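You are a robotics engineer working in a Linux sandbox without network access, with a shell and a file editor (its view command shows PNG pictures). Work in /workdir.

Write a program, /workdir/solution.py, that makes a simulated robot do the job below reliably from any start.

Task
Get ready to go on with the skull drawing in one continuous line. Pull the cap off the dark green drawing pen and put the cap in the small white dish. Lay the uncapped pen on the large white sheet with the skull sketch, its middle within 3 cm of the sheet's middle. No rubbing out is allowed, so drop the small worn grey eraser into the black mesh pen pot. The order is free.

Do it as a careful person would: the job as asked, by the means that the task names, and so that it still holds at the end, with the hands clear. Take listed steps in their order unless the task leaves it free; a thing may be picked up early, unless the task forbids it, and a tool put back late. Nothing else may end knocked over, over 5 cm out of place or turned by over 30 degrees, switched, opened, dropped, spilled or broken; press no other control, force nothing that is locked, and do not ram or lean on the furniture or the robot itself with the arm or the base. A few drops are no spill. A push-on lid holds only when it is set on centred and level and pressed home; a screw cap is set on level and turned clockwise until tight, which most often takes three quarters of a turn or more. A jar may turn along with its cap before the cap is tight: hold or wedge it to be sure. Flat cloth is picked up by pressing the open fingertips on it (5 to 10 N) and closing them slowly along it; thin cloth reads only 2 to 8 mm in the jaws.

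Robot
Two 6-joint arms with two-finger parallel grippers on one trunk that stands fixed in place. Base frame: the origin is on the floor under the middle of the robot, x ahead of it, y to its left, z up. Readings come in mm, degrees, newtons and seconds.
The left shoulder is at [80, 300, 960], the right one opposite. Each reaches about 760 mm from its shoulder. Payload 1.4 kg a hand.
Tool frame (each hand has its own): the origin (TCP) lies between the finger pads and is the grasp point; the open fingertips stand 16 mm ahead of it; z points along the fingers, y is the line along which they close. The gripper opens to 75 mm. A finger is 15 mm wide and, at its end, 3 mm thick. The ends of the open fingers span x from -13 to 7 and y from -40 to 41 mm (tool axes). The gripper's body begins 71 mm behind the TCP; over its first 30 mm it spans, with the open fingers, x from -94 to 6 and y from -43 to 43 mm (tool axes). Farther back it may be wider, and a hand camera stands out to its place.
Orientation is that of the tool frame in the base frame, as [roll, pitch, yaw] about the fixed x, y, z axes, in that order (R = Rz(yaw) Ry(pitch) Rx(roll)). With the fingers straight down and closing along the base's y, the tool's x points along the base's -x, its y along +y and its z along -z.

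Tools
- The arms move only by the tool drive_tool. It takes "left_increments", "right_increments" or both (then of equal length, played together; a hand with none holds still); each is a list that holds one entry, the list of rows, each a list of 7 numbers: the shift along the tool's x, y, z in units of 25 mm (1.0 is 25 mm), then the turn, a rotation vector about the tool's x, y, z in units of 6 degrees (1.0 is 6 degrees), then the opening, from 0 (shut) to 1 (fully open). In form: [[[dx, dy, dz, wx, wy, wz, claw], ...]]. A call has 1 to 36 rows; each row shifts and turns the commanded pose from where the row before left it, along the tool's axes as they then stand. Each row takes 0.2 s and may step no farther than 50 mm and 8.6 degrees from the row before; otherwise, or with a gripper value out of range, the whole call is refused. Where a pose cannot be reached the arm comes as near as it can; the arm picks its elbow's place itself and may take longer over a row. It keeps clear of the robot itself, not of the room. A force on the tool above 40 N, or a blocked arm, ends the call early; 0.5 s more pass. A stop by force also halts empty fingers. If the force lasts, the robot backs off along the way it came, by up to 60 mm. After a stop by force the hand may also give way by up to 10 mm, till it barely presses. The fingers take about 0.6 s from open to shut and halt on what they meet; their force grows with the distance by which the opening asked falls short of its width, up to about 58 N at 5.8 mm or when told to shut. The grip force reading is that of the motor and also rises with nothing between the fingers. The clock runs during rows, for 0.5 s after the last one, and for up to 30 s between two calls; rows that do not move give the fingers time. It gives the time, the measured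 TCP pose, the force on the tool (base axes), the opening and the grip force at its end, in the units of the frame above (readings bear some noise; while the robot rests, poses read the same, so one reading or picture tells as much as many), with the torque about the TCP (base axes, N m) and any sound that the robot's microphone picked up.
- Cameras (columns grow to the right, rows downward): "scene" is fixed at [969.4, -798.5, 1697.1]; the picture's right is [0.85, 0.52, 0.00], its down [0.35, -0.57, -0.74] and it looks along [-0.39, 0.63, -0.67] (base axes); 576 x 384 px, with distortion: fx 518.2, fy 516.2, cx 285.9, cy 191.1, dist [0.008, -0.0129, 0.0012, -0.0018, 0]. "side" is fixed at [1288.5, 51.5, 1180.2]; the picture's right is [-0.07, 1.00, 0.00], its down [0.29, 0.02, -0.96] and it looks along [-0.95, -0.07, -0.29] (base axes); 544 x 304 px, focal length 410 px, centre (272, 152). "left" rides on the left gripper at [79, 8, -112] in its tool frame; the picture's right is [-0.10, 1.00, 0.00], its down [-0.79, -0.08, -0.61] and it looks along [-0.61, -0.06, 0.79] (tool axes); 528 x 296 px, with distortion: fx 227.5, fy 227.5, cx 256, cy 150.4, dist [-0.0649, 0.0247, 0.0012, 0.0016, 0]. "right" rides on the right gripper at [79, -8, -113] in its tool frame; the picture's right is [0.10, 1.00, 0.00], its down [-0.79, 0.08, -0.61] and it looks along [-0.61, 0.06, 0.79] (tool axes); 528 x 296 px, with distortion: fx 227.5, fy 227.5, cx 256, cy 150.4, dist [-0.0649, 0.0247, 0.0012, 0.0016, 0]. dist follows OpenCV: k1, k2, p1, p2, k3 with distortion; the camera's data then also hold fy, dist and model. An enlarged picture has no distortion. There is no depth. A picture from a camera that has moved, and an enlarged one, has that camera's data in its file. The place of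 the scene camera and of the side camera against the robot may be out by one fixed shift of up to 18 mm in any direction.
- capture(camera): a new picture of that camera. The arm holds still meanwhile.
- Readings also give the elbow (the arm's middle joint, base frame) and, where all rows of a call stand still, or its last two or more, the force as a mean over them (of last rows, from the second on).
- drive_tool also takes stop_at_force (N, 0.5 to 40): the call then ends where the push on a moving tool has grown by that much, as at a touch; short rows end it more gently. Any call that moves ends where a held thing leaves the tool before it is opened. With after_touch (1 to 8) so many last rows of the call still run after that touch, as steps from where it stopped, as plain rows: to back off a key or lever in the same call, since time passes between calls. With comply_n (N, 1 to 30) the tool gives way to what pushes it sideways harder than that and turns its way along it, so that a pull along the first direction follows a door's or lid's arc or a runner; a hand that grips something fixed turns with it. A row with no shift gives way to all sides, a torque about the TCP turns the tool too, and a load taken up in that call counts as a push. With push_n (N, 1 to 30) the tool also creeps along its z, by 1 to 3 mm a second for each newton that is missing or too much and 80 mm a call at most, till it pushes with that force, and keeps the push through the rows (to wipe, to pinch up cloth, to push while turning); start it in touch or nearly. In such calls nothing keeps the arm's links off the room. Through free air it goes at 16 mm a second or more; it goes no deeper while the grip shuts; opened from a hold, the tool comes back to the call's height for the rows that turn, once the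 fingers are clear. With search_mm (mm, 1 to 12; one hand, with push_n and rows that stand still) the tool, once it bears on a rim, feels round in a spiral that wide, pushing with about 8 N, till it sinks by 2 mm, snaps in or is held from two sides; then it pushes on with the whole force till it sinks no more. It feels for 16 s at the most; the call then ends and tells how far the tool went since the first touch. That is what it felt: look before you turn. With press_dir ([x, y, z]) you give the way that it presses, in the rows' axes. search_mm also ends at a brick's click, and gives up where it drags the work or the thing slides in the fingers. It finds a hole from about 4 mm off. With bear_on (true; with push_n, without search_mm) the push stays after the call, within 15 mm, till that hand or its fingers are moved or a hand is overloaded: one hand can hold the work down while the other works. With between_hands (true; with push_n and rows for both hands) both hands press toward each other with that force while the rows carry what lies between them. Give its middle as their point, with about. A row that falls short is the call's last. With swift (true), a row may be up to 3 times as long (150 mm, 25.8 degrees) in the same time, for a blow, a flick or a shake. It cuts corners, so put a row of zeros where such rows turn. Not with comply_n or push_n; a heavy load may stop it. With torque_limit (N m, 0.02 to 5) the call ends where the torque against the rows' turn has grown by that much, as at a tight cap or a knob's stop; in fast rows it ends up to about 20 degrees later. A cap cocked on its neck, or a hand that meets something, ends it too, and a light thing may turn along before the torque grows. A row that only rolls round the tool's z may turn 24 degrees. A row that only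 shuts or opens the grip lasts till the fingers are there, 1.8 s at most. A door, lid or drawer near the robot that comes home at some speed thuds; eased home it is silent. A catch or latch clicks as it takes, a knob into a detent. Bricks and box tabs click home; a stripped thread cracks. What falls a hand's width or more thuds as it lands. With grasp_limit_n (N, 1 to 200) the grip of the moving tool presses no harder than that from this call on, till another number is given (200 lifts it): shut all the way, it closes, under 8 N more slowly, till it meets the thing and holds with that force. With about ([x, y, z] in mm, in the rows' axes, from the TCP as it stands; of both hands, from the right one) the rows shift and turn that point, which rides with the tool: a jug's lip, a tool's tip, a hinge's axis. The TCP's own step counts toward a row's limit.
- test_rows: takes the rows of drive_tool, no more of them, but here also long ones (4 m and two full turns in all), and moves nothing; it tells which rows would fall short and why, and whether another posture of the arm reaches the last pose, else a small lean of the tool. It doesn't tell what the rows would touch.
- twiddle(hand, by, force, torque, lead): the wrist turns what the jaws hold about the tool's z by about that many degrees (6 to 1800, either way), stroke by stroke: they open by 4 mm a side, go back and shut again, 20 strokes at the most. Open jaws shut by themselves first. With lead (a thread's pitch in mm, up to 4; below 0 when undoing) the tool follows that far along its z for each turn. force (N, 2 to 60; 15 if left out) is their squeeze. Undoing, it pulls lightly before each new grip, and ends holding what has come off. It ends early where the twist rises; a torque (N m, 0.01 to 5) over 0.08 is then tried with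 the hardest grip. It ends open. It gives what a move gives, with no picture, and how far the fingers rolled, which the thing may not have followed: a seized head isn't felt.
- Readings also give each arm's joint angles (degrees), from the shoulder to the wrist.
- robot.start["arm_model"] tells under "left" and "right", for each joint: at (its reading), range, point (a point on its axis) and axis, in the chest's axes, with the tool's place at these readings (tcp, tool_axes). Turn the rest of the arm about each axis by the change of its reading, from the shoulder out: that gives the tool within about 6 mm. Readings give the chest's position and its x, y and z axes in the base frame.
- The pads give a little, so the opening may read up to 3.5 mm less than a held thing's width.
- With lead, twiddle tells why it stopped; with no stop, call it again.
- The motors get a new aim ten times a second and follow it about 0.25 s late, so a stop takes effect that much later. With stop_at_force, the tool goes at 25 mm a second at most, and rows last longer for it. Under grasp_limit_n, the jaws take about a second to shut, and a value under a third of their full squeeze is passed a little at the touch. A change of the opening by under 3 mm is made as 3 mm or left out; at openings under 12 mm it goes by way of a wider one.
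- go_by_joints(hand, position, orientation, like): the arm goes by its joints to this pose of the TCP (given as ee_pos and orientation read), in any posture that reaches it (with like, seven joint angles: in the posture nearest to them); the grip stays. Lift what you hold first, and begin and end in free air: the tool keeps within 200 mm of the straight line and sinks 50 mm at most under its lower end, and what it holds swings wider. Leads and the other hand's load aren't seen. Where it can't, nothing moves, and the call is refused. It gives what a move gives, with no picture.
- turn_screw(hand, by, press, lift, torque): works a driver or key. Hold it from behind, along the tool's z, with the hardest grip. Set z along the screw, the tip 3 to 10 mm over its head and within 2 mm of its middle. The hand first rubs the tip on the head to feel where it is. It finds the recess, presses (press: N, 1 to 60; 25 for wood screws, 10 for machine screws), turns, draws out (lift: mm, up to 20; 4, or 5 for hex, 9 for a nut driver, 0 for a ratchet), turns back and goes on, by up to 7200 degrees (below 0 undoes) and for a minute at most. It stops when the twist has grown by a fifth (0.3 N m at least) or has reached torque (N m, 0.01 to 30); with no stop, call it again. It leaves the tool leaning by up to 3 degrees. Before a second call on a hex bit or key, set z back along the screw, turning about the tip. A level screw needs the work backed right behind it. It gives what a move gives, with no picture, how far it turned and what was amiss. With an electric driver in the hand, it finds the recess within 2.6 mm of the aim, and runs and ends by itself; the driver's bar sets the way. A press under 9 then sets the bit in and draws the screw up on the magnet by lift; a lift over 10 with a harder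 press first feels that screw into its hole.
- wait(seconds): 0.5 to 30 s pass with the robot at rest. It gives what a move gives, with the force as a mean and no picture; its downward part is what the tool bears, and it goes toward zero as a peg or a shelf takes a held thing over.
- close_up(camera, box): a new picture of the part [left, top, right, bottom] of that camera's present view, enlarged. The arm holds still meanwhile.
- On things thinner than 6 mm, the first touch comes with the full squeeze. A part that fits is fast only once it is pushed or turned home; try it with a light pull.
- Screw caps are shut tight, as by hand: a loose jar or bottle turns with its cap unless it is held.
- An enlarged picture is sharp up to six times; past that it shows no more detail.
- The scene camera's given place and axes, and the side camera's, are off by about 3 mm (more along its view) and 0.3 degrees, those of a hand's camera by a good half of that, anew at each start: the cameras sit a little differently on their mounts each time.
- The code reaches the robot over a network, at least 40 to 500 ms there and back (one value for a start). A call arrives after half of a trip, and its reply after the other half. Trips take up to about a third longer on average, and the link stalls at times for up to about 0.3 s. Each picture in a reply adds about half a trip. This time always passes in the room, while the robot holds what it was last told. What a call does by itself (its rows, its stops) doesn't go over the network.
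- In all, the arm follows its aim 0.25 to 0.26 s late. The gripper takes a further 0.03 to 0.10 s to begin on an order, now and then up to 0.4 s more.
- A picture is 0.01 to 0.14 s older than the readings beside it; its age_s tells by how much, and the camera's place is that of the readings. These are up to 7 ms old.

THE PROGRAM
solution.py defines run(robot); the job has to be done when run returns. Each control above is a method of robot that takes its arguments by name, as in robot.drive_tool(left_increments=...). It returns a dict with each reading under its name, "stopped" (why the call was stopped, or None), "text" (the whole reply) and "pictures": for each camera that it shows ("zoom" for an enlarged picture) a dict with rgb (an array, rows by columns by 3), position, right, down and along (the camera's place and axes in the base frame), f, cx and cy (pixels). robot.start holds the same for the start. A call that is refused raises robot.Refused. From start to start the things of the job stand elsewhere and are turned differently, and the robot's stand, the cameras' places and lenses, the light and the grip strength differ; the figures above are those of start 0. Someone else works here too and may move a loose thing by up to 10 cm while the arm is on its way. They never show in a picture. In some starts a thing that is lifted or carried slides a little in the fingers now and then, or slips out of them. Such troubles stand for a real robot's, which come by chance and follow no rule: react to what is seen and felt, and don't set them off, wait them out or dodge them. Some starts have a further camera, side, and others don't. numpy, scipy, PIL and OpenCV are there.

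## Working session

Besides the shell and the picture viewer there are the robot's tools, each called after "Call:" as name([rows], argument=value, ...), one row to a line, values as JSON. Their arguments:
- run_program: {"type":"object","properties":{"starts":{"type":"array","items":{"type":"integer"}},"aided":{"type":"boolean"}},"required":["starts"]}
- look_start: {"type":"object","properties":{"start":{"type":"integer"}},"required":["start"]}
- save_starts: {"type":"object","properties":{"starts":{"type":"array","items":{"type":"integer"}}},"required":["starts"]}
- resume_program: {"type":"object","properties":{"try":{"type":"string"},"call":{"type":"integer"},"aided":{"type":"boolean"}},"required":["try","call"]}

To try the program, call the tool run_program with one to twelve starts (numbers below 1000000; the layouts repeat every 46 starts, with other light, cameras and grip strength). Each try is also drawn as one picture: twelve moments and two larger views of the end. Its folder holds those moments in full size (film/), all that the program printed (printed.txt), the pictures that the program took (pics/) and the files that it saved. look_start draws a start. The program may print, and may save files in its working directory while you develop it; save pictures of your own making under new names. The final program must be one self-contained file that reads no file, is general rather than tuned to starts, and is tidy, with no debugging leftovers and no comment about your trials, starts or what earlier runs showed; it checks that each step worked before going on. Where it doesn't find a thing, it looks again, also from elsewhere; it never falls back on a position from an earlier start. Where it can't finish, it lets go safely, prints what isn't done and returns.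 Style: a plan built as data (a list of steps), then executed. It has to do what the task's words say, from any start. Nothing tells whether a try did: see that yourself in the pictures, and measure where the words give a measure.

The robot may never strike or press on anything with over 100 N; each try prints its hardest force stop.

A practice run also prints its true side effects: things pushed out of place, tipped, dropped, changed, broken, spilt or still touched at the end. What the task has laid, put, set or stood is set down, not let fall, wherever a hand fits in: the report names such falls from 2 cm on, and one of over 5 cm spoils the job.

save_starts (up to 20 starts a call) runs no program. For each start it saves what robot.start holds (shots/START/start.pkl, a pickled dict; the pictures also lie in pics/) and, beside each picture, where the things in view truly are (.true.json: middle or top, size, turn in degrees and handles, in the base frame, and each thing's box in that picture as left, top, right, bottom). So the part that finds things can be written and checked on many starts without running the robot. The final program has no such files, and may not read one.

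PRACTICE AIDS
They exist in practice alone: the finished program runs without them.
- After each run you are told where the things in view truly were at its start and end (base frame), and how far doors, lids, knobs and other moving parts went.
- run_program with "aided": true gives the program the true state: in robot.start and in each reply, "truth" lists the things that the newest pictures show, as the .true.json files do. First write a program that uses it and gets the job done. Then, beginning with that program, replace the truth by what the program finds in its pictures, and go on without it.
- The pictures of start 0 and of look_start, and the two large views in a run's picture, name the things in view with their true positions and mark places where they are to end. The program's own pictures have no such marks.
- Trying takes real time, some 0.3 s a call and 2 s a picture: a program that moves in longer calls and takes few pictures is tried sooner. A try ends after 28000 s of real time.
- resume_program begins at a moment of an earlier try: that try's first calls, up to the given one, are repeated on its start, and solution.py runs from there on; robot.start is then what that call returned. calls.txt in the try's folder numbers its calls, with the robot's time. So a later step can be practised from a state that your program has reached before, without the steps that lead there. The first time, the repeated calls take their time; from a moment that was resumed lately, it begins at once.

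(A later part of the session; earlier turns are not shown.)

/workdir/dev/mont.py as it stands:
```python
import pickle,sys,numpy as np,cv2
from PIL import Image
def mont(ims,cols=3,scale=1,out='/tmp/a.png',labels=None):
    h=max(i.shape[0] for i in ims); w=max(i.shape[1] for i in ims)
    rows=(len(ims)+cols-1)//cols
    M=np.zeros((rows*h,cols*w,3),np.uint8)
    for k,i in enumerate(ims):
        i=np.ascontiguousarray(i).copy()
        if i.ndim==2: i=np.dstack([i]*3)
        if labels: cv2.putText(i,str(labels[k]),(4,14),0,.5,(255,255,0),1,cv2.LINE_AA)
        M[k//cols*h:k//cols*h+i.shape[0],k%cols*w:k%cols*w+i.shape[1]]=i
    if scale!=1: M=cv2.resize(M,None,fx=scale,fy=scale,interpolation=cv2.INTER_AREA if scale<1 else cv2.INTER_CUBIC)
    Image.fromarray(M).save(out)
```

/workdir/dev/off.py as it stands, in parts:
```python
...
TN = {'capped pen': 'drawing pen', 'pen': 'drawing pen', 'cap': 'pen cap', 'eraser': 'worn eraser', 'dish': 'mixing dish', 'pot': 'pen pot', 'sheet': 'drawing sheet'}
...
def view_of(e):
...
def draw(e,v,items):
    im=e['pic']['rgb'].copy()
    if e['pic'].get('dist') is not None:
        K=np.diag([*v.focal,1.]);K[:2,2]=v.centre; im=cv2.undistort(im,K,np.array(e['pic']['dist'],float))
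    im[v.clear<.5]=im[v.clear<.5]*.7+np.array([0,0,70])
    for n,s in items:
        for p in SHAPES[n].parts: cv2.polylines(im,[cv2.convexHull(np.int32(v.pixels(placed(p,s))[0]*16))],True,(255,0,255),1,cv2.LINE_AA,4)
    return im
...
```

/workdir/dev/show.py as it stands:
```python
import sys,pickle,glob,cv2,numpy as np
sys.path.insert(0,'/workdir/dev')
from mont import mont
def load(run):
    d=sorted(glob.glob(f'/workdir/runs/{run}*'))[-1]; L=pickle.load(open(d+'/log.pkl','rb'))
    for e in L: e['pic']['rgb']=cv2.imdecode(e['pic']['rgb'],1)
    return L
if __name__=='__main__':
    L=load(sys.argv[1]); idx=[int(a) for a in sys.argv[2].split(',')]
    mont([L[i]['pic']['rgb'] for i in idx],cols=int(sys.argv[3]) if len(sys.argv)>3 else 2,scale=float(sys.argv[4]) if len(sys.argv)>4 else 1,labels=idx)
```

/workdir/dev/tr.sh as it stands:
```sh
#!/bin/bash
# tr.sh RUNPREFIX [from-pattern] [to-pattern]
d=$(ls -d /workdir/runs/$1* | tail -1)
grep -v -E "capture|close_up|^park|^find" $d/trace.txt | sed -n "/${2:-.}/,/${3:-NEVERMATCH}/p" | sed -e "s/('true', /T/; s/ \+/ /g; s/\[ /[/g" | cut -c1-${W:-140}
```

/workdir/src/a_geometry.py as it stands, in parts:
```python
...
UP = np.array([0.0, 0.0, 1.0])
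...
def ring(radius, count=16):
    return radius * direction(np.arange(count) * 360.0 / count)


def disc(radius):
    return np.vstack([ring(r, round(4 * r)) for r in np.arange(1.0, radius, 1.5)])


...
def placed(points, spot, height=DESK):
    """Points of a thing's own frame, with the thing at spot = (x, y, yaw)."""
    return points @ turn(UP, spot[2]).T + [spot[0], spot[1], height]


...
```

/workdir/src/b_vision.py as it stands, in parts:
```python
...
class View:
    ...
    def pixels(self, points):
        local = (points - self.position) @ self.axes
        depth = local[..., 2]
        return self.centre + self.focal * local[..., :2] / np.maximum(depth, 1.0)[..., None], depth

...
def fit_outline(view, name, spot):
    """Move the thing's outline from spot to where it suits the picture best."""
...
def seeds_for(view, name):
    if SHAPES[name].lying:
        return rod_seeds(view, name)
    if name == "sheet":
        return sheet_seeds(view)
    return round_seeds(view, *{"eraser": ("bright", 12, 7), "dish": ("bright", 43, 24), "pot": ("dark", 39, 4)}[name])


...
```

Call:
run_program(starts=[58,59,60,61,62,63], aided=true)

```text
start 58: the program ran to its end; ended at 200 s after 159 calls; force stops 0; side effects: none; picture: runs/015_start58/film.png
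truly, at the start (base frame, mm): drawing pen middle [447.0, 48.0, 756.0], turned 133.0 degrees; mixing dish middle [354.0, 260.0, 765.0], turned 6.0 degrees; drawing sheet middle [674.0, 245.0, 750.0], its own corners [[425.0, 285.0, 750.0], [714.0, -7.0, 758.0], [925.0, 204.0, 754.0], [628.0, 501.0, 754.0]], 100% lying open; worn eraser middle [444.0, -41.0, 754.0], turned -127.0 degrees; pen pot middle [672.0, -190.0, 799.0], turned -161.0 degrees; brown wrapping paper middle [333.0, 550.0, 752.0], its own corners [[169.0, 543.0, 750.0], [365.0, 424.0, 752.0], [510.0, 551.0, 753.0], [252.0, 724.0, 756.0]], 100% lying open; blank sheet middle [477.0, 563.0, 750.0], its own corners [[297.0, 535.0, 750.0], [443.0, 384.0, 753.0], [656.0, 591.0, 757.0], [510.0, 741.0, 750.0]], 100% lying open; buff packing paper middle [354.0, 578.0, 752.0], its own corners [[152.0, 611.0, 756.0], [377.0, 392.0, 760.0], [545.0, 550.0, 761.0], [321.0, 780.0, 756.0]], 100% lying open; pen cap middle [402.0, 9.0, 756.0], turned 133.0 degrees; white pastel pencil middle [675.0, 582.0, 754.0], turned -52.0 degrees
truly, at the end (base frame, mm): drawing pen middle [687.0, 245.0, 756.0], turned -99.0 degrees; mixing dish middle [354.0, 260.0, 765.0], turned 6.0 degrees; drawing sheet middle [687.0, 254.0, 750.0], its own corners [[437.0, 288.0, 750.0], [733.0, 4.0, 758.0], [939.0, 219.0, 754.0], [634.0, 509.0, 754.0]], 100% lying open; worn eraser middle [701.0, -190.0, 765.0], turned 89.0 degrees; pen pot middle [672.0, -190.0, 799.0], turned -161.0 degrees; brown wrapping paper middle [333.0, 550.0, 752.0], its own corners [[169.0, 543.0, 750.0], [365.0, 424.0, 752.0], [510.0, 551.0, 753.0], [252.0, 724.0, 756.0]], 100% lying open; buff packing paper middle [354.0, 578.0, 752.0], its own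 corners [[152.0, 611.0, 756.0], [377.0, 392.0, 760.0], [545.0, 550.0, 761.0], [321.0, 780.0, 756.0]], 100% lying open; blank sheet middle [477.0, 563.0, 750.0], its own corners [[297.0, 535.0, 750.0], [443.0, 384.0, 753.0], [656.0, 591.0, 757.0], [510.0, 741.0, 750.0]], 100% lying open; pen cap middle [356.0, 261.0, 763.0], turned -170.0 degrees; white pastel pencil middle [675.0, 582.0, 754.0], turned -52.0 degrees
!! injected drop of eraser at [ 645.2 -179.7  934.1]
!! call 30 deliver it slipped out of the fingers
!! injected drop of pen at [535.1 208.6 818.8]
!! call 81 deliver it slipped out of the fingers
!! injected drop of cap at [419.3  74.3 867.5]
!! call 86 deliver it slipped out of the fingers
The job is done.
calls 159 pics 65 cpu 15

start 59: the program ran to its end; ended at 468 s after 442 calls; force stops 0; side effects: none; picture: runs/015_start59/film.png
truly, at the start (base frame, mm): drawing pen middle [411.0, 12.0, 756.0], turned 133.0 degrees; mixing dish middle [278.0, 77.0, 765.0], turned 91.0 degrees; drawing sheet middle [639.0, 209.0, 750.0], its own corners [[390.0, 250.0, 750.0], [679.0, -42.0, 758.0], [890.0, 169.0, 754.0], [593.0, 465.0, 754.0]], 100% lying open; worn eraser middle [509.0, -256.0, 754.0], turned 175.0 degrees; pen pot middle [640.0, -121.0, 799.0], turned 2.0 degrees; blank sheet middle [441.0, 527.0, 750.0], its own corners [[262.0, 500.0, 750.0], [407.0, 349.0, 753.0], [620.0, 555.0, 757.0], [475.0, 706.0, 750.0]], 100% lying open; brown wrapping paper middle [297.0, 514.0, 752.0], its own corners [[133.0, 507.0, 750.0], [330.0, 389.0, 752.0], [475.0, 516.0, 753.0], [217.0, 689.0, 756.0]], 100% lying open; buff packing paper middle [318.0, 542.0, 752.0], its own corners [[117.0, 575.0, 756.0], [341.0, 357.0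, 760.0], [509.0, 515.0, 761.0], [286.0, 745.0, 756.0]], 100% lying open; pen cap middle [367.0, -27.0, 756.0], turned 133.0 degrees; white pastel pencil middle [640.0, 547.0, 754.0], turned -52.0 degrees; model skull middle [782.0, 496.0, 826.0], turned -5.0 degrees
truly, at the end (base frame, mm): drawing pen middle [259.0, 55.0, 782.0], turned 177.0 degrees; mixing dish middle [278.0, 77.0, 765.0], turned 91.0 degrees; drawing sheet middle [645.0, 210.0, 750.0], its own corners [[396.0, 253.0, 750.0], [683.0, -41.0, 758.0], [896.0, 168.0, 754.0], [601.0, 467.0, 754.0]], 100% lying open; worn eraser middle [509.0, -256.0, 754.0], turned 175.0 degrees; pen pot middle [640.0, -121.0, 799.0], turned 2.0 degrees; brown wrapping paper middle [297.0, 514.0, 752.0], its own corners [[133.0, 507.0, 750.0], [330.0, 389.0, 752.0], [475.0, 516.0, 753.0], [217.0, 689.0, 756.0]], 100% lying open; buff packing paper middle [318.0, 542.0, 752.0], its own corners [[117.0, 575.0, 756.0], [341.0, 357.0, 760.0], [509.0, 515.0, 761.0], [286.0, 745.0, 756.0]], 100% lying open; blank sheet middle [441.0, 527.0, 750.0], its own corners [[262.0, 500.0, 750.0], [407.0, 349.0, 753.0], [620.0, 555.0, 757.0], [475.0, 706.0, 750.0]], 100% lying open; white pastel pencil middle [640.0, 547.0, 754.0], turned -52.0 degrees
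truly, parts that move: turntable plate turns from 0 (shut) to 360 (open) degrees: -0 at the start, -0 to -0 on the way, -0 at the end
!! call 38 find the pot is nowhere to be seen
!! call 69 find the pot is nowhere to be seen
!! call 98 find the pot is nowhere to be seen
!! call 127 find the pot is nowhere to be seen
!! call 156 find the pot is nowhere to be seen
!! call 185 find the pot is nowhere to be seen
!! call 214 find the pot is nowhere to be seen
!! injected drop of pen at [534.3 194.9 804.1]
!! call 266 deliver it slipped out of the fingers
!! injected drop of cap at [322.   23.8 860.7]
!! call 271 deliver it slipped out of the fingers
!! call 303 take the cap doesn't stay put
!! call 358 take the hand can't get there
!! call 374 take the hand can't get there
!! call 390 take the hand can't get there
!! call 406 take the hand can't get there
!! call 422 take the hand can't get there
Not done: drop the eraser into the pot (it does not look done).
Not done: lay the pen on the middle of the sheet (it does not look done).
calls 442 pics 275 cpu 58

start 60: the program ran to its end; ended at 484 s after 358 calls; force stops 0; side effects: none; picture: runs/015_start60/film.png
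truly, at the start (base frame, mm): drawing pen middle [376.0, 48.0, 756.0], turned 133.0 degrees; mixing dish middle [262.0, 223.0, 765.0], turned -142.0 degrees; drawing sheet middle [603.0, 245.0, 750.0], its own corners [[354.0, 285.0, 750.0], [643.0, -7.0, 758.0], [854.0, 204.0, 754.0], [557.0, 501.0, 754.0]], 100% lying open; worn eraser middle [546.0, -6.0, 754.0], turned 44.0 degrees; pen pot middle [617.0, -101.0, 799.0], turned 8.0 degrees; blank sheet middle [406.0, 563.0, 750.0], its own corners [[226.0, 535.0, 750.0], [372.0, 384.0, 753.0], [585.0, 591.0, 757.0], [440.0, 741.0, 750.0]], 100% lying open; brown wrapping paper middle [262.0, 550.0, 752.0], its own corners [[98.0, 543.0, 750.0], [294.0, 424.0, 752.0], [439.0, 551.0, 753.0], [181.0, 724.0, 756.0]], 100% lying open; pen cap middle [332.0, 9.0, 756.0], turned 133.0 degrees; buff packing paper middle [283.0, 578.0, 752.0], its own corners [[81.0, 611.0, 756.0], [306.0, 392.0, 760.0], [474.0, 550.0, 761.0], [251.0, 780.0, 756.0]], 100% lying open; white pastel pencil middle [605.0, 582.0, 754.0], turned -52.0 degrees; ink bottle cap middle [809.0, 341.0, 803.0], turned -25.0 degrees; ink bottle middle [809.0, 341.0, 778.0], turned -25.0 degrees; model skull middle [747.0, 531.0, 826.0], turned -5.0 degrees
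truly, at the end (base frame, mm): drawing pen middle [619.0, 247.0, 756.0], turned -100.0 degrees; mixing dish middle [262.0, 223.0, 765.0], turned -142.0 degrees; drawing sheet middle [618.0, 250.0, 750.0], its own corners [[369.0, 288.0, 750.0], [660.0, -1.0, 758.0], [869.0, 211.0, 754.0], [569.0, 505.0, 754.0]], 100% lying open; worn eraser middle [546.0, -6.0, 754.0], turned 44.0 degrees; pen pot middle [617.0, -101.0, 799.0], turned 8.0 degrees; brown wrapping paper middle [262.0, 550.0, 752.0], its own corners [[98.0, 543.0, 750.0], [294.0, 424.0, 752.0], [439.0, 551.0, 753.0], [181.0, 724.0, 756.0]], 100% lying open; buff packing paper middle [283.0, 578.0, 752.0], its own corners [[81.0, 611.0, 756.0], [306.0, 392.0, 760.0], [474.0, 550.0, 761.0], [251.0, 780.0, 756.0]], 100% lying open; blank sheet middle [406.0, 563.0, 750.0], its own corners [[226.0, 535.0, 750.0], [372.0, 384.0, 753.0], [585.0, 591.0, 757.0], [440.0, 741.0, 750.0]], 100% lying open; pen cap middle [264.0, 222.0, 763.0], turned 150.0 degrees; white pastel pencil middle [605.0, 582.0, 754.0], turned -52.0 degrees; turntable plate middle [559.0, 799.0, 788.0], turned to -0.0 degrees (shut 0.0, open 360.0)
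truly, parts that move: turntable plate turns from 0 (shut) to 360 (open) degrees: -0 at the start, -0 to -0 on the way, -0 at the end
!! call 41 find the eraser is nowhere to be seen
!! call 76 find the eraser is nowhere to be seen
!! call 95 take the hand can't get there
!! call 128 find the eraser is nowhere to be seen
!! call 162 find the eraser is nowhere to be seen
!! call 196 find the eraser is nowhere to be seen
!! call 230 find the eraser is nowhere to be seen
!! injected drop of pen at [533.4 235.  809.1]
!! call 279 deliver it slipped out of the fingers
!! injected drop of cap at [291.6 181.  829.8]
!! call 284 deliver it slipped out of the fingers
Not done: drop the eraser into the pot (it does not look done).
calls 358 pics 201 cpu 46

start 61: the program ran to its end; ended at 444 s after 348 calls; force stops 0; side effects: eraser on the floor; picture: runs/015_start61/film.png
truly, at the start (base frame, mm): drawing pen middle [447.0, -23.0, 756.0], turned 133.0 degrees; mixing dish middle [305.0, 225.0, 765.0], turned -116.0 degrees; drawing sheet middle [674.0, 174.0, 750.0], its own corners [[425.0, 215.0, 750.0], [714.0, -77.0, 758.0], [925.0, 133.0, 754.0], [628.0, 430.0, 754.0]], 100% lying open; worn eraser middle [601.0, -312.0, 754.0], turned 122.0 degrees; pen pot middle [554.0, -148.0, 799.0], turned 129.0 degrees; brown wrapping paper middle [333.0, 479.0, 752.0], its own corners [[169.0, 472.0, 750.0], [365.0, 353.0, 752.0], [510.0, 480.0, 753.0], [252.0, 654.0, 756.0]], 100% lying open; blank sheet middle [477.0, 492.0, 750.0], its own corners [[297.0, 464.0, 750.0], [443.0, 313.0, 753.0], [656.0, 520.0, 757.0], [510.0, 671.0, 750.0]], 100% lying open; buff packing paper middle [354.0, 507.0, 752.0], its own corners [[152.0, 540.0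, 756.0], [377.0, 322.0, 760.0], [545.0, 480.0, 761.0], [321.0, 709.0, 756.0]], 100% lying open; pen cap middle [402.0, -62.0, 756.0], turned 133.0 degrees; white pastel pencil middle [675.0, 512.0, 754.0], turned -52.0 degrees
truly, at the end (base frame, mm): drawing pen middle [689.0, 171.0, 756.0], turned 80.0 degrees; mixing dish middle [307.0, 224.0, 765.0], turned -116.0 degrees; drawing sheet middle [681.0, 177.0, 750.0], its own corners [[433.0, 223.0, 750.0], [716.0, -75.0, 758.0], [931.0, 132.0, 754.0], [640.0, 434.0, 754.0]], 100% lying open; worn eraser middle [737.0, 717.0, 4.0], turned 61.0 degrees; pen pot middle [554.0, -148.0, 799.0], turned 129.0 degrees; brown wrapping paper middle [333.0, 479.0, 752.0], its own corners [[169.0, 472.0, 750.0], [365.0, 353.0, 752.0], [510.0, 480.0, 753.0], [252.0, 654.0, 756.0]], 100% lying open; buff packing paper middle [354.0, 507.0, 752.0], its own corners [[152.0, 540.0, 756.0], [377.0, 322.0, 760.0], [545.0, 480.0, 761.0], [321.0, 709.0, 756.0]], 100% lying open; blank sheet middle [477.0, 492.0, 750.0], its own corners [[297.0, 464.0, 750.0], [443.0, 313.0, 753.0], [656.0, 520.0, 757.0], [510.0, 671.0, 750.0]], 100% lying open; pen cap middle [311.0, 219.0, 763.0], turned -30.0 degrees; white pastel pencil middle [675.0, 512.0, 754.0], turned -52.0 degrees; turntable plate middle [629.0, 728.0, 788.0], turned to -0.0 degrees (shut 0.0, open 360.0)
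truly, parts that move: turntable plate turns from 0 (shut) to 360 (open) degrees: -0 at the start, -0 to -0 on the way, -0 at the end
!! injected drop of eraser at [ 584.9 -257.7  890.9]
!! call 30 deliver it slipped out of the fingers
!! call 62 find the eraser is nowhere to be seen
!! call 92 find the eraser is nowhere to be seen
!! call 122 find the eraser is nowhere to be seen
!! call 152 find the eraser is nowhere to be seen
!! call 182 find the eraser is nowhere to be seen
!! call 200 set_aside it slipped out of the fingers
!! call 220 set_aside it slipped out of the fingers
!! injected drop of pen at [586.4 175.4 820.3]
!! call 267 deliver it slipped out of the fingers
!! injected drop of cap at [345.2 174.4 830.7]
!! call 272 deliver it slipped out of the fingers
Not done: drop the eraser into the pot (it does not look done).
calls 348 pics 170 cpu 43

start 62: the program ran to its end; ended at 458 s after 324 calls; force stops 0; side effects: eraser on the floor; picture: runs/015_start62/film.png
truly, at the start (base frame, mm): drawing pen middle [411.0, 12.0, 756.0], turned 133.0 degrees; mixing dish middle [247.0, 253.0, 765.0], turned -150.0 degrees; drawing sheet middle [639.0, 209.0, 750.0], its own corners [[390.0, 250.0, 750.0], [679.0, -42.0, 758.0], [890.0, 169.0, 754.0], [593.0, 465.0, 754.0]], 100% lying open; worn eraser middle [553.0, -134.0, 754.0], turned -45.0 degrees; pen pot middle [527.0, -53.0, 799.0], turned 54.0 degrees; blank sheet middle [441.0, 527.0, 750.0], its own corners [[262.0, 500.0, 750.0], [407.0, 349.0, 753.0], [620.0, 555.0, 757.0], [475.0, 706.0, 750.0]], 100% lying open; brown wrapping paper middle [297.0, 514.0, 752.0], its own corners [[133.0, 507.0, 750.0], [330.0, 389.0, 752.0], [475.0, 516.0, 753.0], [217.0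, 689.0, 756.0]], 100% lying open; buff packing paper middle [318.0, 542.0, 752.0], its own corners [[117.0, 575.0, 756.0], [341.0, 357.0, 760.0], [509.0, 515.0, 761.0], [286.0, 745.0, 756.0]], 100% lying open; pen cap middle [367.0, -27.0, 756.0], turned 133.0 degrees; white pastel pencil middle [640.0, 547.0, 754.0], turned -52.0 degrees; model skull middle [782.0, 496.0, 826.0], turned -5.0 degrees
truly, at the end (base frame, mm): drawing pen middle [659.0, 206.0, 756.0], turned -110.0 degrees; mixing dish middle [247.0, 253.0, 765.0], turned -150.0 degrees; drawing sheet middle [645.0, 207.0, 750.0], its own corners [[396.0, 247.0, 750.0], [686.0, -44.0, 758.0], [896.0, 167.0, 754.0], [598.0, 463.0, 754.0]], 100% lying open; worn eraser middle [-451.0, -869.0, 4.0], turned -138.0 degrees; pen pot middle [527.0, -53.0, 799.0], turned 54.0 degrees; brown wrapping paper middle [297.0, 514.0, 752.0], its own corners [[133.0, 507.0, 750.0], [330.0, 389.0, 752.0], [475.0, 516.0, 753.0], [217.0, 689.0, 756.0]], 100% lying open; buff packing paper middle [318.0, 542.0, 752.0], its own corners [[117.0, 575.0, 756.0], [341.0, 357.0, 760.0], [509.0, 515.0, 761.0], [286.0, 745.0, 756.0]], 100% lying open; blank sheet middle [441.0, 527.0, 750.0], its own corners [[262.0, 500.0, 750.0], [407.0, 349.0, 753.0], [620.0, 555.0, 757.0], [475.0, 706.0, 750.0]], 100% lying open; pen cap middle [251.0, 252.0, 763.0], turned -150.0 degrees; white pastel pencil middle [640.0, 547.0, 754.0], turned -52.0 degrees; turntable plate middle [594.0, 764.0, 788.0], turned to -0.0 degrees (shut 0.0, open 360.0)
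truly, parts that move: turntable plate turns from 0 (shut) to 360 (open) degrees: -0 at the start, -0 to -0 on the way, -0 at the end
!! injected drop of eraser at [ 547.9 -116.4  886.8]
!! call 30 deliver it slipped out of the fingers
!! call 62 find the eraser is nowhere to be seen
!! call 92 find the eraser is nowhere to be seen
!! call 122 find the eraser is nowhere to be seen
!! call 152 find the eraser is nowhere to be seen
!! call 182 find the eraser is nowhere to be seen
!! call 199 pull the cap off the pen it slipped out of the fingers
!! injected drop of pen at [502.7 194.7 819.8]
!! call 245 deliver it slipped out of the fingers
!! injected drop of cap at [383.2  24.8 829.8]
!! call 250 deliver it slipped out of the fingers
Not done: drop the eraser into the pot (it does not look done).
calls 324 pics 161 cpu 42

start 63: the program ran to its end; ended at 263 s after 226 calls; force stops 0; side effects: none; picture: runs/015_start63/film.png
truly, at the start (base frame, mm): drawing pen middle [376.0, 48.0, 756.0], turned 133.0 degrees; mixing dish middle [288.0, 190.0, 765.0], turned -70.0 degrees; drawing sheet middle [603.0, 245.0, 750.0], its own corners [[354.0, 285.0, 750.0], [643.0, -7.0, 758.0], [854.0, 204.0, 754.0], [557.0, 501.0, 754.0]], 100% lying open; worn eraser middle [505.0, -205.0, 754.0], turned -157.0 degrees; pen pot middle [583.0, -51.0, 799.0], turned 17.0 degrees; blank sheet middle [406.0, 563.0, 750.0], its own corners [[226.0, 535.0, 750.0], [372.0, 384.0, 753.0], [585.0, 591.0, 757.0], [440.0, 741.0, 750.0]], 100% lying open; brown wrapping paper middle [262.0, 550.0, 752.0], its own corners [[98.0, 543.0, 750.0], [294.0, 424.0, 752.0], [439.0, 551.0, 753.0], [181.0, 724.0, 756.0]], 100% lying open; pen cap middle [332.0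, 9.0, 756.0], turned 133.0 degrees; buff packing paper middle [283.0, 578.0, 752.0], its own corners [[81.0, 611.0, 756.0], [306.0, 392.0, 760.0], [474.0, 550.0, 761.0], [251.0, 780.0, 756.0]], 100% lying open; white pastel pencil middle [605.0, 582.0, 754.0], turned -52.0 degrees; ink bottle cap middle [809.0, 341.0, 803.0], turned -25.0 degrees; ink bottle middle [809.0, 341.0, 778.0], turned -25.0 degrees; model skull middle [747.0, 531.0, 826.0], turned -5.0 degrees
truly, at the end (base frame, mm): drawing pen middle [600.0, 245.0, 756.0], turned -110.0 degrees; mixing dish middle [288.0, 190.0, 765.0], turned -70.0 degrees; drawing sheet middle [601.0, 246.0, 750.0], its own corners [[353.0, 288.0, 750.0], [641.0, -5.0, 758.0], [852.0, 205.0, 754.0], [556.0, 503.0, 754.0]], 100% lying open; worn eraser middle [573.0, -57.0, 758.0], turned 20.0 degrees; pen pot middle [583.0, -51.0, 799.0], turned 17.0 degrees; brown wrapping paper middle [262.0, 550.0, 752.0], its own corners [[98.0, 543.0, 750.0], [294.0, 424.0, 752.0], [439.0, 551.0, 753.0], [181.0, 724.0, 756.0]], 100% lying open; buff packing paper middle [283.0, 578.0, 752.0], its own corners [[81.0, 611.0, 756.0], [306.0, 392.0, 760.0], [474.0, 550.0, 761.0], [251.0, 780.0, 756.0]], 100% lying open; blank sheet middle [406.0, 563.0, 750.0], its own corners [[226.0, 535.0, 750.0], [372.0, 384.0, 753.0], [585.0, 591.0, 757.0], [440.0, 741.0, 750.0]], 100% lying open; pen cap middle [294.0, 191.0, 763.0], turned 178.0 degrees; white pastel pencil middle [605.0, 582.0, 754.0], turned -52.0 degrees; turntable plate middle [559.0, 799.0, 788.0], turned to -0.0 degrees (shut 0.0, open 360.0)
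truly, parts that move: turntable plate turns from 0 (shut) to 360 (open) degrees: -0 at the start, -0 to -0 on the way, -0 at the end
!! injected drop of eraser at [ 561.4 -111.1  897.2]
!! call 38 deliver it slipped out of the fingers
!! call 70 take the hand can't get there
!! injected drop of pen at [442.4 186.  809.4]
!! call 151 deliver it slipped out of the fingers
!! injected drop of cap at [355.5  -7.7 815.2]
!! call 156 deliver it slipped out of the fingers
The job is done.
calls 226 pics 101 cpu 24
```

```bash
cd /workdir; cat > /tmp/p.py <<'E'
exec(open('/workdir/dev/off.py').read())
cv2.setNumThreads(1)
ims=[];lab=[]
for run,name,col in (('015_start59','pot','dark'),('015_start60','eraser','bright')):
    L=load(run)
    for i in range(5):
        e=L[i]; v=view_of(e); t={t['name']:t for t in e['truth']}.get(TN[name])
        if not t: continue
        s=fit_outline(v,name,np.r_[t['centre'][:2],0]); sd=[fit_outline(v,name,x) for x in seeds_for(v,name)]
        print(run,i,t['centre'],s.spot,'%.2f %.2f'%(s.match,s.seen),[(x.spot[:2].round(),round(float(x.match),2)) for x in sd])
        if i in (0,3): ims+=[e['pic']['rgb'],np.uint8(255*np.dstack([v.maps[col],v.maps['wood']*.4,v.maps['pale']*.6]))]; lab+=[i,i]
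mont(ims,cols=2,scale=1,labels=lab)
E
OMP_NUM_THREADS=1 timeout 300 python3 /tmp/p.py
```

```text
015_start59 0 [640.0, -121.0, 799.0] [ 654.14 -128.91    0.  ] 0.20 1.00 [(array([794., 528.]), 0.53), (array([874., 310.]), 0.3), (array([774., 444.]), 0.32)]
015_start59 1 [640.0, -121.0, 799.0] [ 650.99 -121.      0.  ] 0.66 0.75 [(array([ 651., -122.]), 0.66), (array([ 142., -109.]), 0.17), (array([ 144., -351.]), 0.41)]
015_start59 2 [640.0, -121.0, 799.0] [ 650.5 -129.4    0. ] 0.38 0.68 [(array([ 650., -122.]), 0.38), (array([142., 111.]), 0.18), (array([142., -78.]), 0.37)]
015_start59 3 [640.0, -121.0, 799.0] [ 653.09 -123.1     0.  ] 0.72 1.00 [(array([ 652., -123.]), 0.72), (array([ 958., -272.]), 0.0), (array([ 674., -560.]), 0.0)]
015_start59 4 [640.0, -121.0, 799.0] [ 650.01 -128.35    0.  ] 0.19 0.33 [(array([874., 310.]), 0.34), (array([770., 465.]), 0.3), (array([591.,   4.]), 0.23)]
015_start60 0 [546.0, -6.0, 754.0] [537.6    9.75   0.  ] 0.28 1.00 [(array([559., 482.]), 0.45), (array([354., 416.]), 0.46), (array([370., 400.]), 0.45)]
015_start60 1 [546.0, -6.0, 754.0] [538.09  10.8    0.  ] 0.26 1.00 [(array([ 365., -214.]), 0.41), (array([271., 213.]), 0.55), (array([ 419., -266.]), 0.39)]
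015_start60 2 [546.0, -6.0, 754.0] [546.  -6.   0.] 0.00 0.00 [(array([355., 415.]), 0.5), (array([369., 401.]), 0.46), (array([373., 281.]), 0.46)]
015_start60 3 [546.0, -6.0, 754.0] [541.24  -2.85   0.  ] 0.40 1.00 [(array([558., 483.]), 0.45), (array([354., 415.]), 0.47), (array([372., 280.]), 0.46)]
015_start60 4 [546.0, -6.0, 754.0] [538.09  10.8    0.  ] 0.27 1.00 [(array([559., 482.]), 0.46), (array([566., 593.]), 0.58), (array([372., 281.]), 0.46)]
```

View /tmp/a.png

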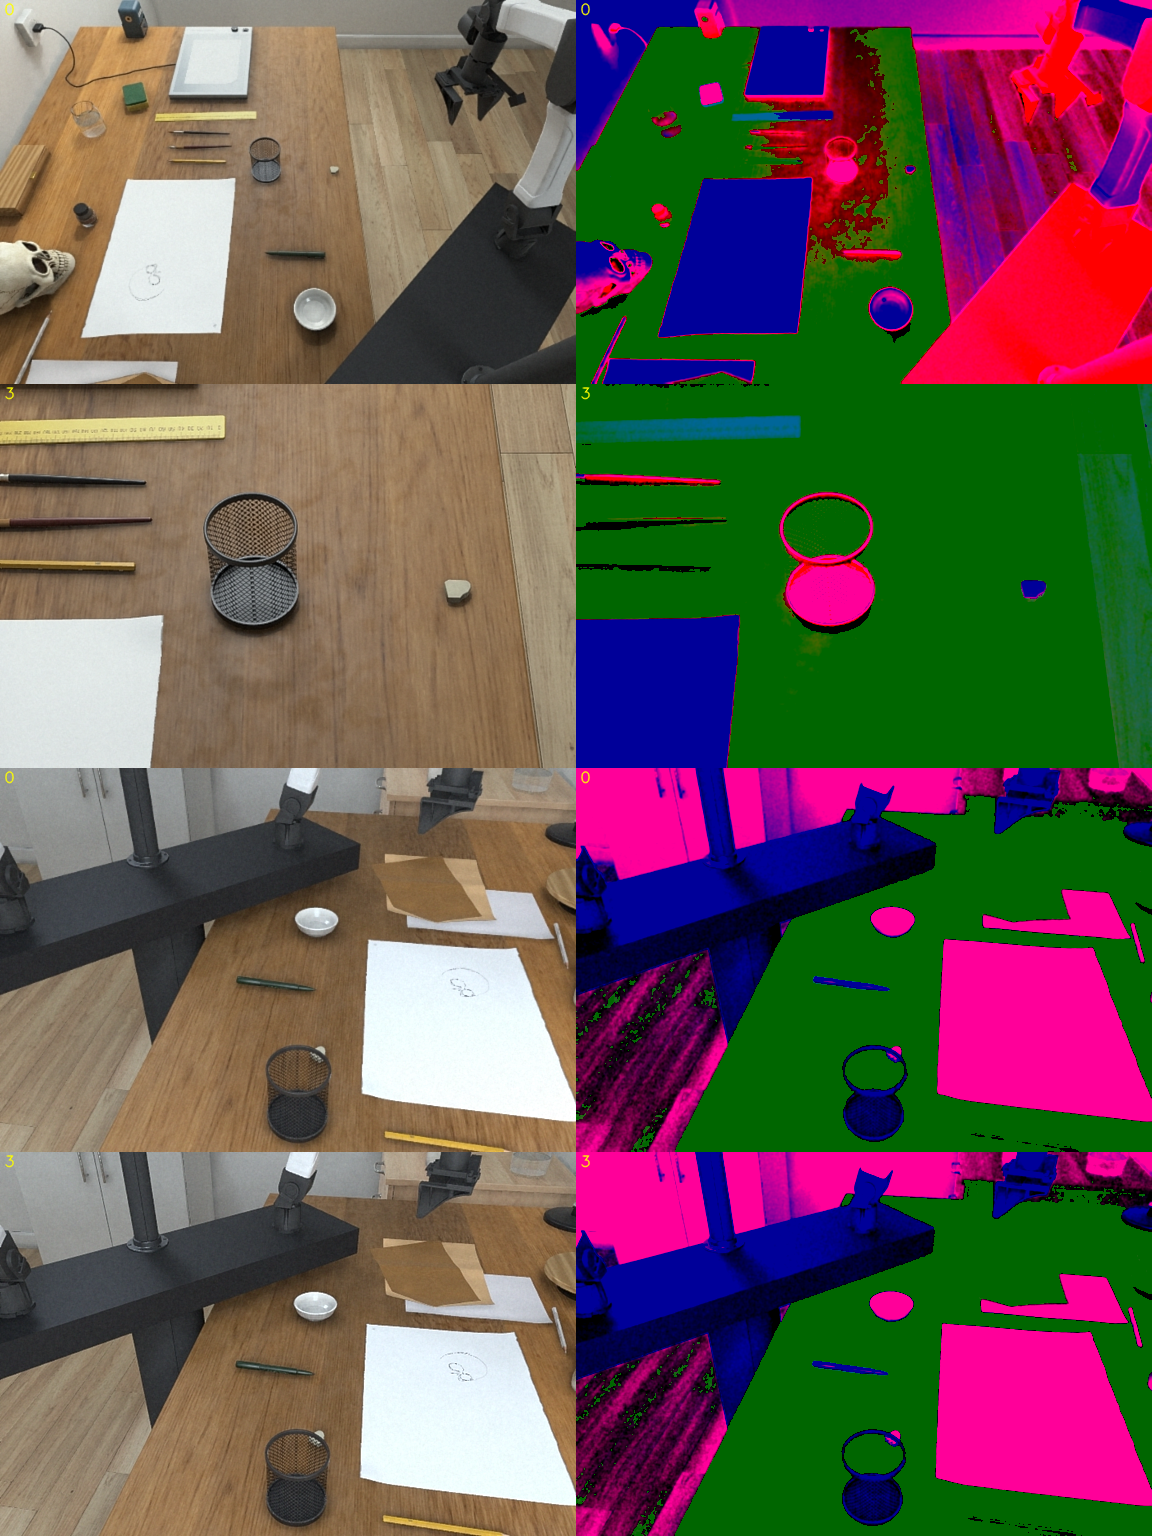

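```bash
cd /workdir; W=120 dev/tr.sh 015_start59 . "STEP drop" | grep -E "see|!!|cal" | head -40; echo; W=120 dev/tr.sh 015_start60 . "call 128" | grep -E "see|!!|cal|take" | awk '{printf "%s | ", $0; if (NR%2==0) print ""}' | sed 's/T\[[^]]*\])//g' | head -60
```

```text
 see sheet pic 4 [646.3 213.7 135. ] 0.91/1.00 T[639.0, 209.0, 750.0])
 see dish pic 4 [281. 78. 0.] 0.80/1.00 T[278.0, 77.0, 765.0])
 see dish pic 5 [282. 78. 0.] 0.91/1.00 T[278.0, 77.0, 765.0])
 see pot pic 5 None T[640.0, -121.0, 799.0])
 see pot pic 5 None T[640.0, -121.0, 799.0])
 see pot pic 5 None T[640.0, -121.0, 799.0])
 see pot pic 5 [652.4 -123.2 0. ] 0.72/1.00 T[640.0, -121.0, 799.0])
 see pot pic 6 None T[640.0, -121.0, 799.0])
 see pot pic 6 None T[640.0, -121.0, 799.0])
 see pot pic 7 None T[640.0, -121.0, 799.0])
 see pot pic 8 None T[640.0, -121.0, 799.0])
 see pot pic 12 None T[640.0, -121.0, 799.0])
 see pot pic 12 None T[640.0, -121.0, 799.0])
 see pot pic 12 [652.5 -122.7 0. ] 0.72/1.00 T[640.0, -121.0, 799.0])
 see pot pic 13 None T[640.0, -121.0, 799.0])
 see pot pic 13 None T[640.0, -121.0, 799.0])
 cal l True [10.7 2.3 4.3] s [3. 3.9 0.6]
 see pot pic 14 None T[640.0, -121.0, 799.0])
 cal l True [1.4 -8. -3. ] s [12.3 -1.5 0.6]
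 see pot pic 15 None T[640.0, -121.0, 799.0])
 cal l True [-1.2 -2. -1.8] s [9.9 -3.4 -5. ]
 see pot pic 16 None T[640.0, -121.0, 799.0])
 cal l True [0.3 -2. 0.8] s [9.4 -4.8 -6.1]
 see pot pic 17 None T[640.0, -121.0, 799.0])
 cal l True [-1.8 0.5 -0.7] s [10.2 -5.5 -9.6]
 see pot pic 18 None T[640.0, -121.0, 799.0])
 cal r True [10.3 -1.4 0.3] s [9.4 -5.4 -11.3]
 see pot pic 19 None T[640.0, -121.0, 799.0])
 cal r True [0.3 -10.1 4.2] s [6.6 -5.1 -7.4]
 see pot pic 20 None T[640.0, -121.0, 799.0])
 cal r True [-0.3 6.9 1. ] s [4.9 -5.9 -9.7]
 see pot pic 21 None T[640.0, -121.0, 799.0])
 cal r True [0.7 6. -1.7] s [3.6 -5.4 -11.6]
 see pot pic 22 None T[640.0, -121.0, 799.0])
 cal r True [-1.7 -4.7 -4.1] s [2.3 -5.1 -12.5]
 see pot pic 23 None T[640.0, -121.0, 799.0])
!! call 38 find the pot is nowhere to be seen
 see eraser pic 23 [518. -260. 228.] 0.77/1.00 T[509.0, -256.0, 754.0])
 see eraser pic 24 [514.1 -256.5 228. ] 0.75/1.00 T[509.0, -256.0, 754.0])
 see capped pen pic 24 None T[411.0, 12.0, 756.0])

 see sheet pic 4 [600.9 248. 135. ] 0.95/0.96  |  see dish pic 4 [255.9 226.1 0. ] 0.86/1.00  | 
 see dish pic 5 [256.9 226.1 0. ] 0.93/1.00  |  see pot pic 5 [612.6 -98.7 0. ] 0.73/1.00  | 
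 see pot pic 6 [612.6 -98.7 0. ] 0.72/1.00  |  see eraser pic 6 None  | 
 see eraser pic 6 None  |  see eraser pic 6 None  | 
 see eraser pic 6 None  |  see eraser pic 6 None  | 
 see eraser pic 7 None  |  see eraser pic 8 None  | 
 see eraser pic 12 None  |  see eraser pic 12 None  | 
 see eraser pic 12 None  |  see eraser pic 12 None  | 
 cal l True [2.4 -3.8 0.9] s [3. -0.9 -5.5] |  see eraser pic 13 None  | 
 cal l True [1.5 3.7 -0.3] s [2.4 1.3 -5.3] |  see eraser pic 14 [549. -6. 96.] 0.81/1.00  | 
 see eraser pic 15 None  |  cal l True [0. 1.1 0.1] s [2.4 1.9 -5.6] | 
 see eraser pic 16 None  |  cal l True [1.6 -0.5 -0.4] s [4.2 1.3 -4.7] | 
 see eraser pic 17 None  |  cal l True [0.7 0.3 1. ] s [4.1 1. -5.1] | 
 see eraser pic 18 None  |  cal r True [1.6 -3.2 -0.2] s [4.4 0.4 -4.7] | 
 see eraser pic 19 None  |  cal r True [-0.4 0.8 -1.7] s [4.1 1.2 -5.5] | 
 see eraser pic 20 [550.5 -5.5 96. ] 0.80/1.00  |  see eraser pic 21 None  | 
 cal r True [-1.5 2.2 1.4] s [3.4 1. -5.5] |  see eraser pic 22 [549.5 -6. 96. ] 0.82/1.00  | 
 see eraser pic 23 None  |  cal r True [-0.4 -0.2 1.6] s [3.4 1. -5.7] | 
 see eraser pic 24 [550.5 -6. 96. ] 0.77/1.00  |  see eraser pic 25 None  | 
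 cal r True [0.2 -1.2 -0.6] s [3.2 0.9 -5.6] |  see eraser pic 26 None  | 
!! call 41 find the eraser is nowhere to be seen |  see capped pen pic 26 [369.2 49.7 -138.9] 0.79/1.00  | 
 see capped pen pic 27 [377. 46.5 -138.4] 0.84/1.00  |  cal l True [-0.5 -1.6 0.2] s [3. 0.9 -5.7] | 
 cal r True [-0.3 0.9 -0.1] s [2.7 1.1 -5.9] |  see pot pic 28 [618.7 -100.3 0. ] 0.76/1.00  | 
 see pot pic 29 [618.7 -100.3 0. ] 0.77/1.00  |  see eraser pic 30 None  | 
 see eraser pic 31 None  |  see eraser pic 35 None  | 
 see eraser pic 35 None  |  see eraser pic 35 None  | 
 see eraser pic 35 None  |  cal l True [0.4 -0.1 0.3] s [2.6 1.3 -6. ] | 
 see eraser pic 36 None  |  cal l True [0.8 1.7 -0.9] s [2.6 1.5 -5.9] | 
 see eraser pic 37 [549.4 -6. 96. ] 0.80/1.00  |  see eraser pic 38 None  | 
 cal l True [-0.4 1. 1. ] s [2.9 1.4 -5.8] |  see eraser pic 39 None  | 
 cal l True [1.2 -1.5 -1. ] s [3.3 1.2 -5.5] |  see eraser pic 40 None  | 
 cal l True [0.7 0.7 1.3] s [3.3 1.1 -5.7] |  see eraser pic 41 None  | 
 cal r True [0.2 -0.1 -0.5] s [3.2 1.2 -5.8] |  see eraser pic 42 None  | 
 cal r True [1.1 -1.3 -1.5] s [3.3 1.1 -5.7] |  see eraser pic 43 [550. -6. 96.] 0.80/1.00  | 
 see eraser pic 44 None  |  cal r True [-1.2 2. 1.3] s [3. 1. -5.8] | 
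 see eraser pic 45 [549.5 -6. 96. ] 0.82/0.99  |  see eraser pic 46 None  | 
 cal r True [-0.5 1.5 1.4] s [3. 1. -5.8] |  see eraser pic 47 [549.5 -7. 96. ] 0.77/1.00  | 
 see eraser pic 48 None  |  cal r True [0.6 -1.2 -0.6] s [2.8 1.1 -5.8] | 
 see eraser pic 49 None  | !! call 76 find the eraser is nowhere to be seen | 
 see pot pic 50 [618.8 -100.4 0. ] 0.76/1.00  |  see pot pic 51 [618.8 -100.4 0. ] 0.77/1.00  | 
 see eraser pic 52 None  |  see eraser pic 53 None  | 
 see eraser pic 57 None  |  see eraser pic 57 None  | 
 see eraser pic 57 None  |  see eraser pic 57 None  | 
 cal l True [0. -1.6 -0.4] s [2.5 1.1 -6. ] |  see eraser pic 58 None  | 
 cal l True [0.9 1.9 -0.7] s [2.6 1.2 -5.9] |  see eraser pic 59 [549.5 -7. 96. ] 0.80/1.00  | 
 see eraser pic 60 None  |  cal l True [-0.3 0.8 0.7] s [2.3 1.4 -6. ] | 
 see eraser pic 61 None  |  cal l True [0.7 -1.5 -1.1] s [2.6 1.3 -5.9] | 
 see eraser pic 62 [741.3 428. 300. ] 0.65/0.92  | take left eraser | 
!! call 95 take the hand can't get there |  see eraser pic 64 None  | 
 see eraser pic 65 None  |  see eraser pic 69 None  | 
 see eraser pic 69 None  |  see eraser pic 69 None  | 
 see eraser pic 69 None  |  cal l True [0.1 -0.6 1.2] s [2.6 1.4 -5.9] | 
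 see eraser pic 70 None  |  cal l True [0.8 1.1 -1.3] s [2.6 1.5 -5.9] | 
 see eraser pic 71 [549.4 -7. 96. ] 0.80/1.00  |  see eraser pic 72 None  | 
 cal l True [-0.4 1.3 1. ] s [2.6 1.6 -5.9] |  see eraser pic 73 None  | 
 cal l True [1. -1.3 -0.9] s [2.7 1.6 -5.9] |  see eraser pic 74 None  | 
 cal l True [0.9 0.7 1.5] s [2.9 1.5 -5.8] |  see eraser pic 75 None  | 
 cal r True [-0.4 0.6 0.1] s [2.8 1.5 -5.9] |  see eraser pic 76 None  | 
 cal r True [1.1 -1.3 -1.6] s [2.9 1.4 -5.8] |  see eraser pic 77 [549.5 -5.4 96. ] 0.81/1.00  | 
 see eraser pic 78 None  |  cal r True [-0.5 1.7 1.3] s [2.7 1.4 -5.9] | 
```

```bash
cd /workdir; cat > /tmp/p.py <<'E'
exec(open('/workdir/dev/off.py').read())
cv2.setNumThreads(1)
ims=[];lab=[]
L=load('015_start59')
for i in (6,15,20):
    e=L[i]; v=view_of(e); s=fit_outline(v,'pot',np.r_[652,-123,0.]); print(i,s.spot,s.match,s.seen)
    ims+=[draw(e,v,[]),np.uint8(255*np.dstack([v.maps['dark'],v.maps['wood']*.4,v.maps['pale']*.6]))]; lab+=[i,i]
    rgb=e['pic']['rgb'].astype(float)
    for nm,P in (('floor',placed(disc(25)+4*UP,s.spot)),('wood',placed(ring(70),s.spot))):
        px=np.int32(v.pixels(P)[0]).clip(0,np.array(v.size)-1); print(nm,np.median(rgb[px[:,1],px[:,0]],0))
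mont(ims,cols=2,scale=1,labels=lab)
E
OMP_NUM_THREADS=1 timeout 300 python3 /tmp/p.py; cat dev/t5.py; ls shots | wc -l
```

```text
6 [ 652. -123.    0.] 0.10403229 1.0
floor [123. 127. 131.]
wood [161.5 137.  111.5]
15 [ 652.   -124.05    0.  ] 0.29932842 0.4394733648300636
floor [126. 129. 133.]
wood [152.5 128.5 110.5]
20 [ 652. -123.    0.] 0.0 0.0
floor [52. 50. 48.]
wood [55.  52.5 51. ]
import sys,time,pickle,os; sys.path.insert(0,'dev')
from mont import mont; from geo import truth0
exec(open('src/a_geometry.py').read()+open('src/b_vision.py').read())
np.set_printoptions(suppress=True,linewidth=170,precision=1)
N={'capped pen':'drawing pen','eraser':'worn eraser','dish':'mixing dish','pot':'pen pot','sheet':'drawing sheet'}
for i in sorted(map(int,os.listdir('shots'))):
    S=pickle.load(open(f'shots/{i}/start.pkl','rb')); v=View(S['pictures']['scene']); T=truth0(i); t=time.time()
    R={n:find_in(v,n) for n in N}; t=time.time()-t
    ok=[n for n in N if R[n] is not None]
    P=np.array([R[n].spot[:2] for n in ok]); Q=np.array([T[N[n]]['centre'][:2] for n in ok])
    good=length(P-Q)<45
    p,q=P[good]-P[good].mean(0),Q[good]-Q[good].mean(0); k=(p*q).sum()/(q*q).sum(); e=(P-P[good].mean(0))/k-(Q-Q[good].mean(0))
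    print(i,'k%.3f'%k,' '.join('%s:%.2f/%.2f/%.1f'%(n[:3],R[n].match,R[n].seen,length(x)) for n,x in zip(ok,e)),'MISSING',set(N)-set(ok),'yaw',round(wrap(R['capped pen'].spot[2])),round(t,1))
20
```

View /tmp/a.png

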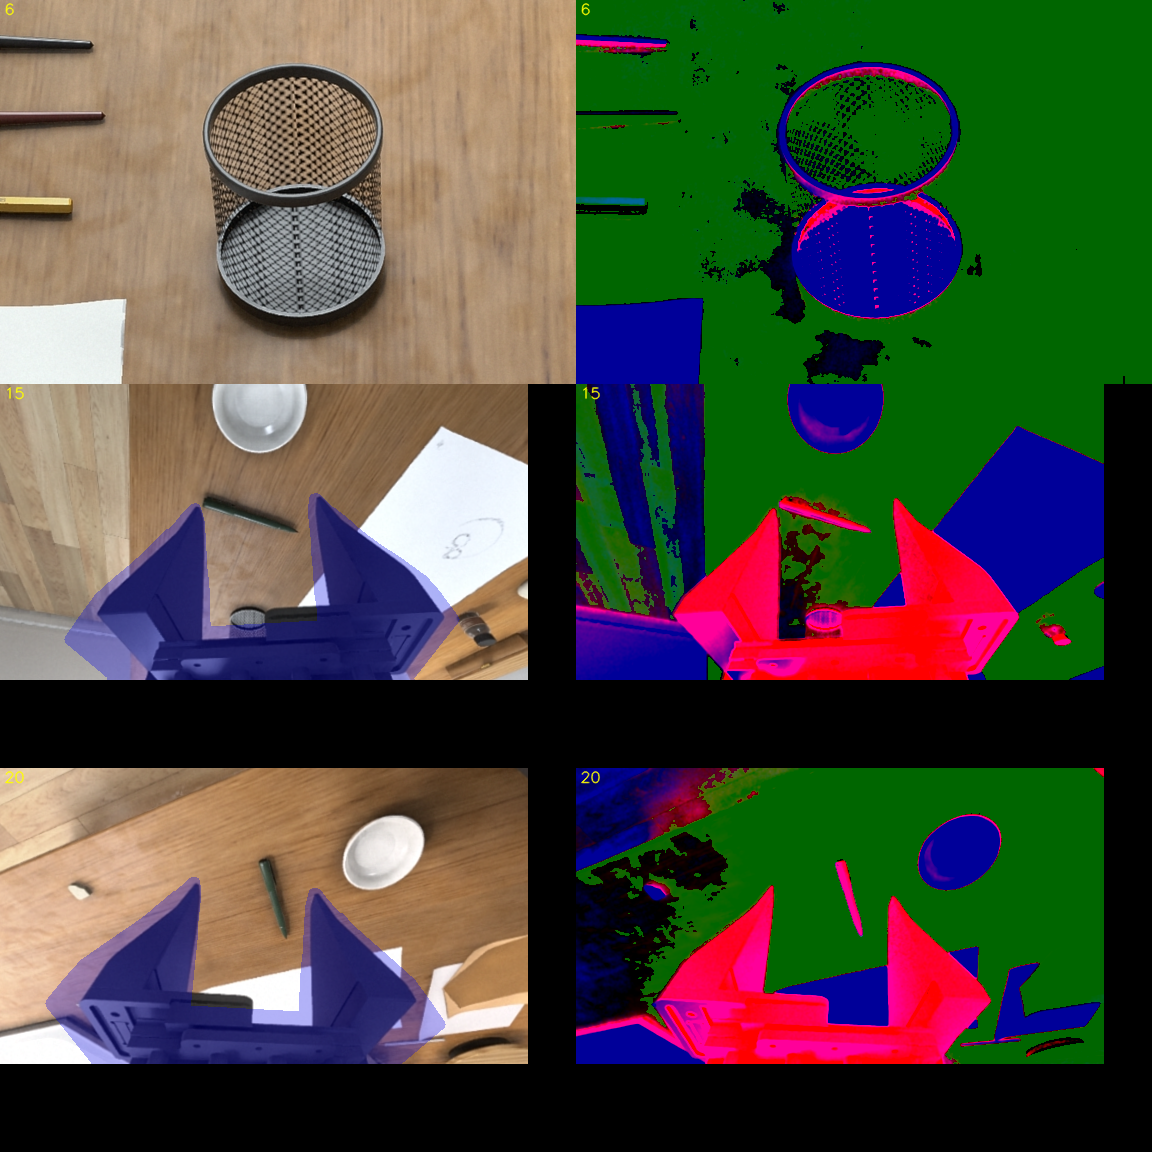

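Call:
save_starts(starts=[92,93,94,95,96,97,98,99,100,101,102,103,104,105,106,107,108,109,110,111])

```text
shots/92: start.pkl, pics/000_scene.true.json, pics/000_right.true.json, pics/000_left.true.json, pics/000_side.true.json
shots/93: start.pkl, pics/000_scene.true.json, pics/000_right.true.json, pics/000_left.true.json, pics/000_side.true.json
shots/94: start.pkl, pics/000_scene.true.json, pics/000_right.true.json, pics/000_left.true.json, pics/000_side.true.json
shots/95: start.pkl, pics/000_scene.true.json, pics/000_right.true.json, pics/000_left.true.json, pics/000_side.true.json
shots/96: start.pkl, pics/000_scene.true.json, pics/000_right.true.json, pics/000_left.true.json, pics/000_side.true.json
shots/97: start.pkl, pics/000_scene.true.json, pics/000_right.true.json, pics/000_left.true.json, pics/000_side.true.json
shots/98: start.pkl, pics/000_scene.true.json, pics/000_right.true.json, pics/000_left.true.json, pics/000_side.true.json
shots/99: start.pkl, pics/000_scene.true.json, pics/000_right.true.json, pics/000_left.true.json, pics/000_side.true.json
shots/100: start.pkl, pics/000_scene.true.json, pics/000_right.true.json, pics/000_left.true.json, pics/000_side.true.json
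shots/101: start.pkl, pics/000_scene.true.json, pics/000_right.true.json, pics/000_left.true.json, pics/000_side.true.json
shots/102: start.pkl, pics/000_scene.true.json, pics/000_right.true.json, pics/000_left.true.json, pics/000_side.true.json
shots/103: start.pkl, pics/000_scene.true.json, pics/000_right.true.json, pics/000_left.true.json, pics/000_side.true.json
shots/104: start.pkl, pics/000_scene.true.json, pics/000_right.true.json, pics/000_left.true.json, pics/000_side.true.json
shots/105: start.pkl, pics/000_scene.true.json, pics/000_right.true.json, pics/000_left.true.json, pics/000_side.true.json
shots/106: start.pkl, pics/000_scene.true.json, pics/000_right.true.json, pics/000_left.true.json, pics/000_side.true.json
shots/107: start.pkl, pics/000_scene.true.json, pics/000_right.true.json, pics/000_left.true.json, pics/000_side.true.json
shots/108: start.pkl, pics/000_scene.true.json, pics/000_right.true.json, pics/000_left.true.json, pics/000_side.true.json
shots/109: start.pkl, pics/000_scene.true.json, pics/000_right.true.json, pics/000_left.true.json, pics/000_side.true.json
shots/110: start.pkl, pics/000_scene.true.json, pics/000_right.true.json, pics/000_left.true.json, pics/000_side.true.json
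shots/111: start.pkl, pics/000_scene.true.json, pics/000_right.true.json, pics/000_left.true.json, pics/000_side.true.json
```

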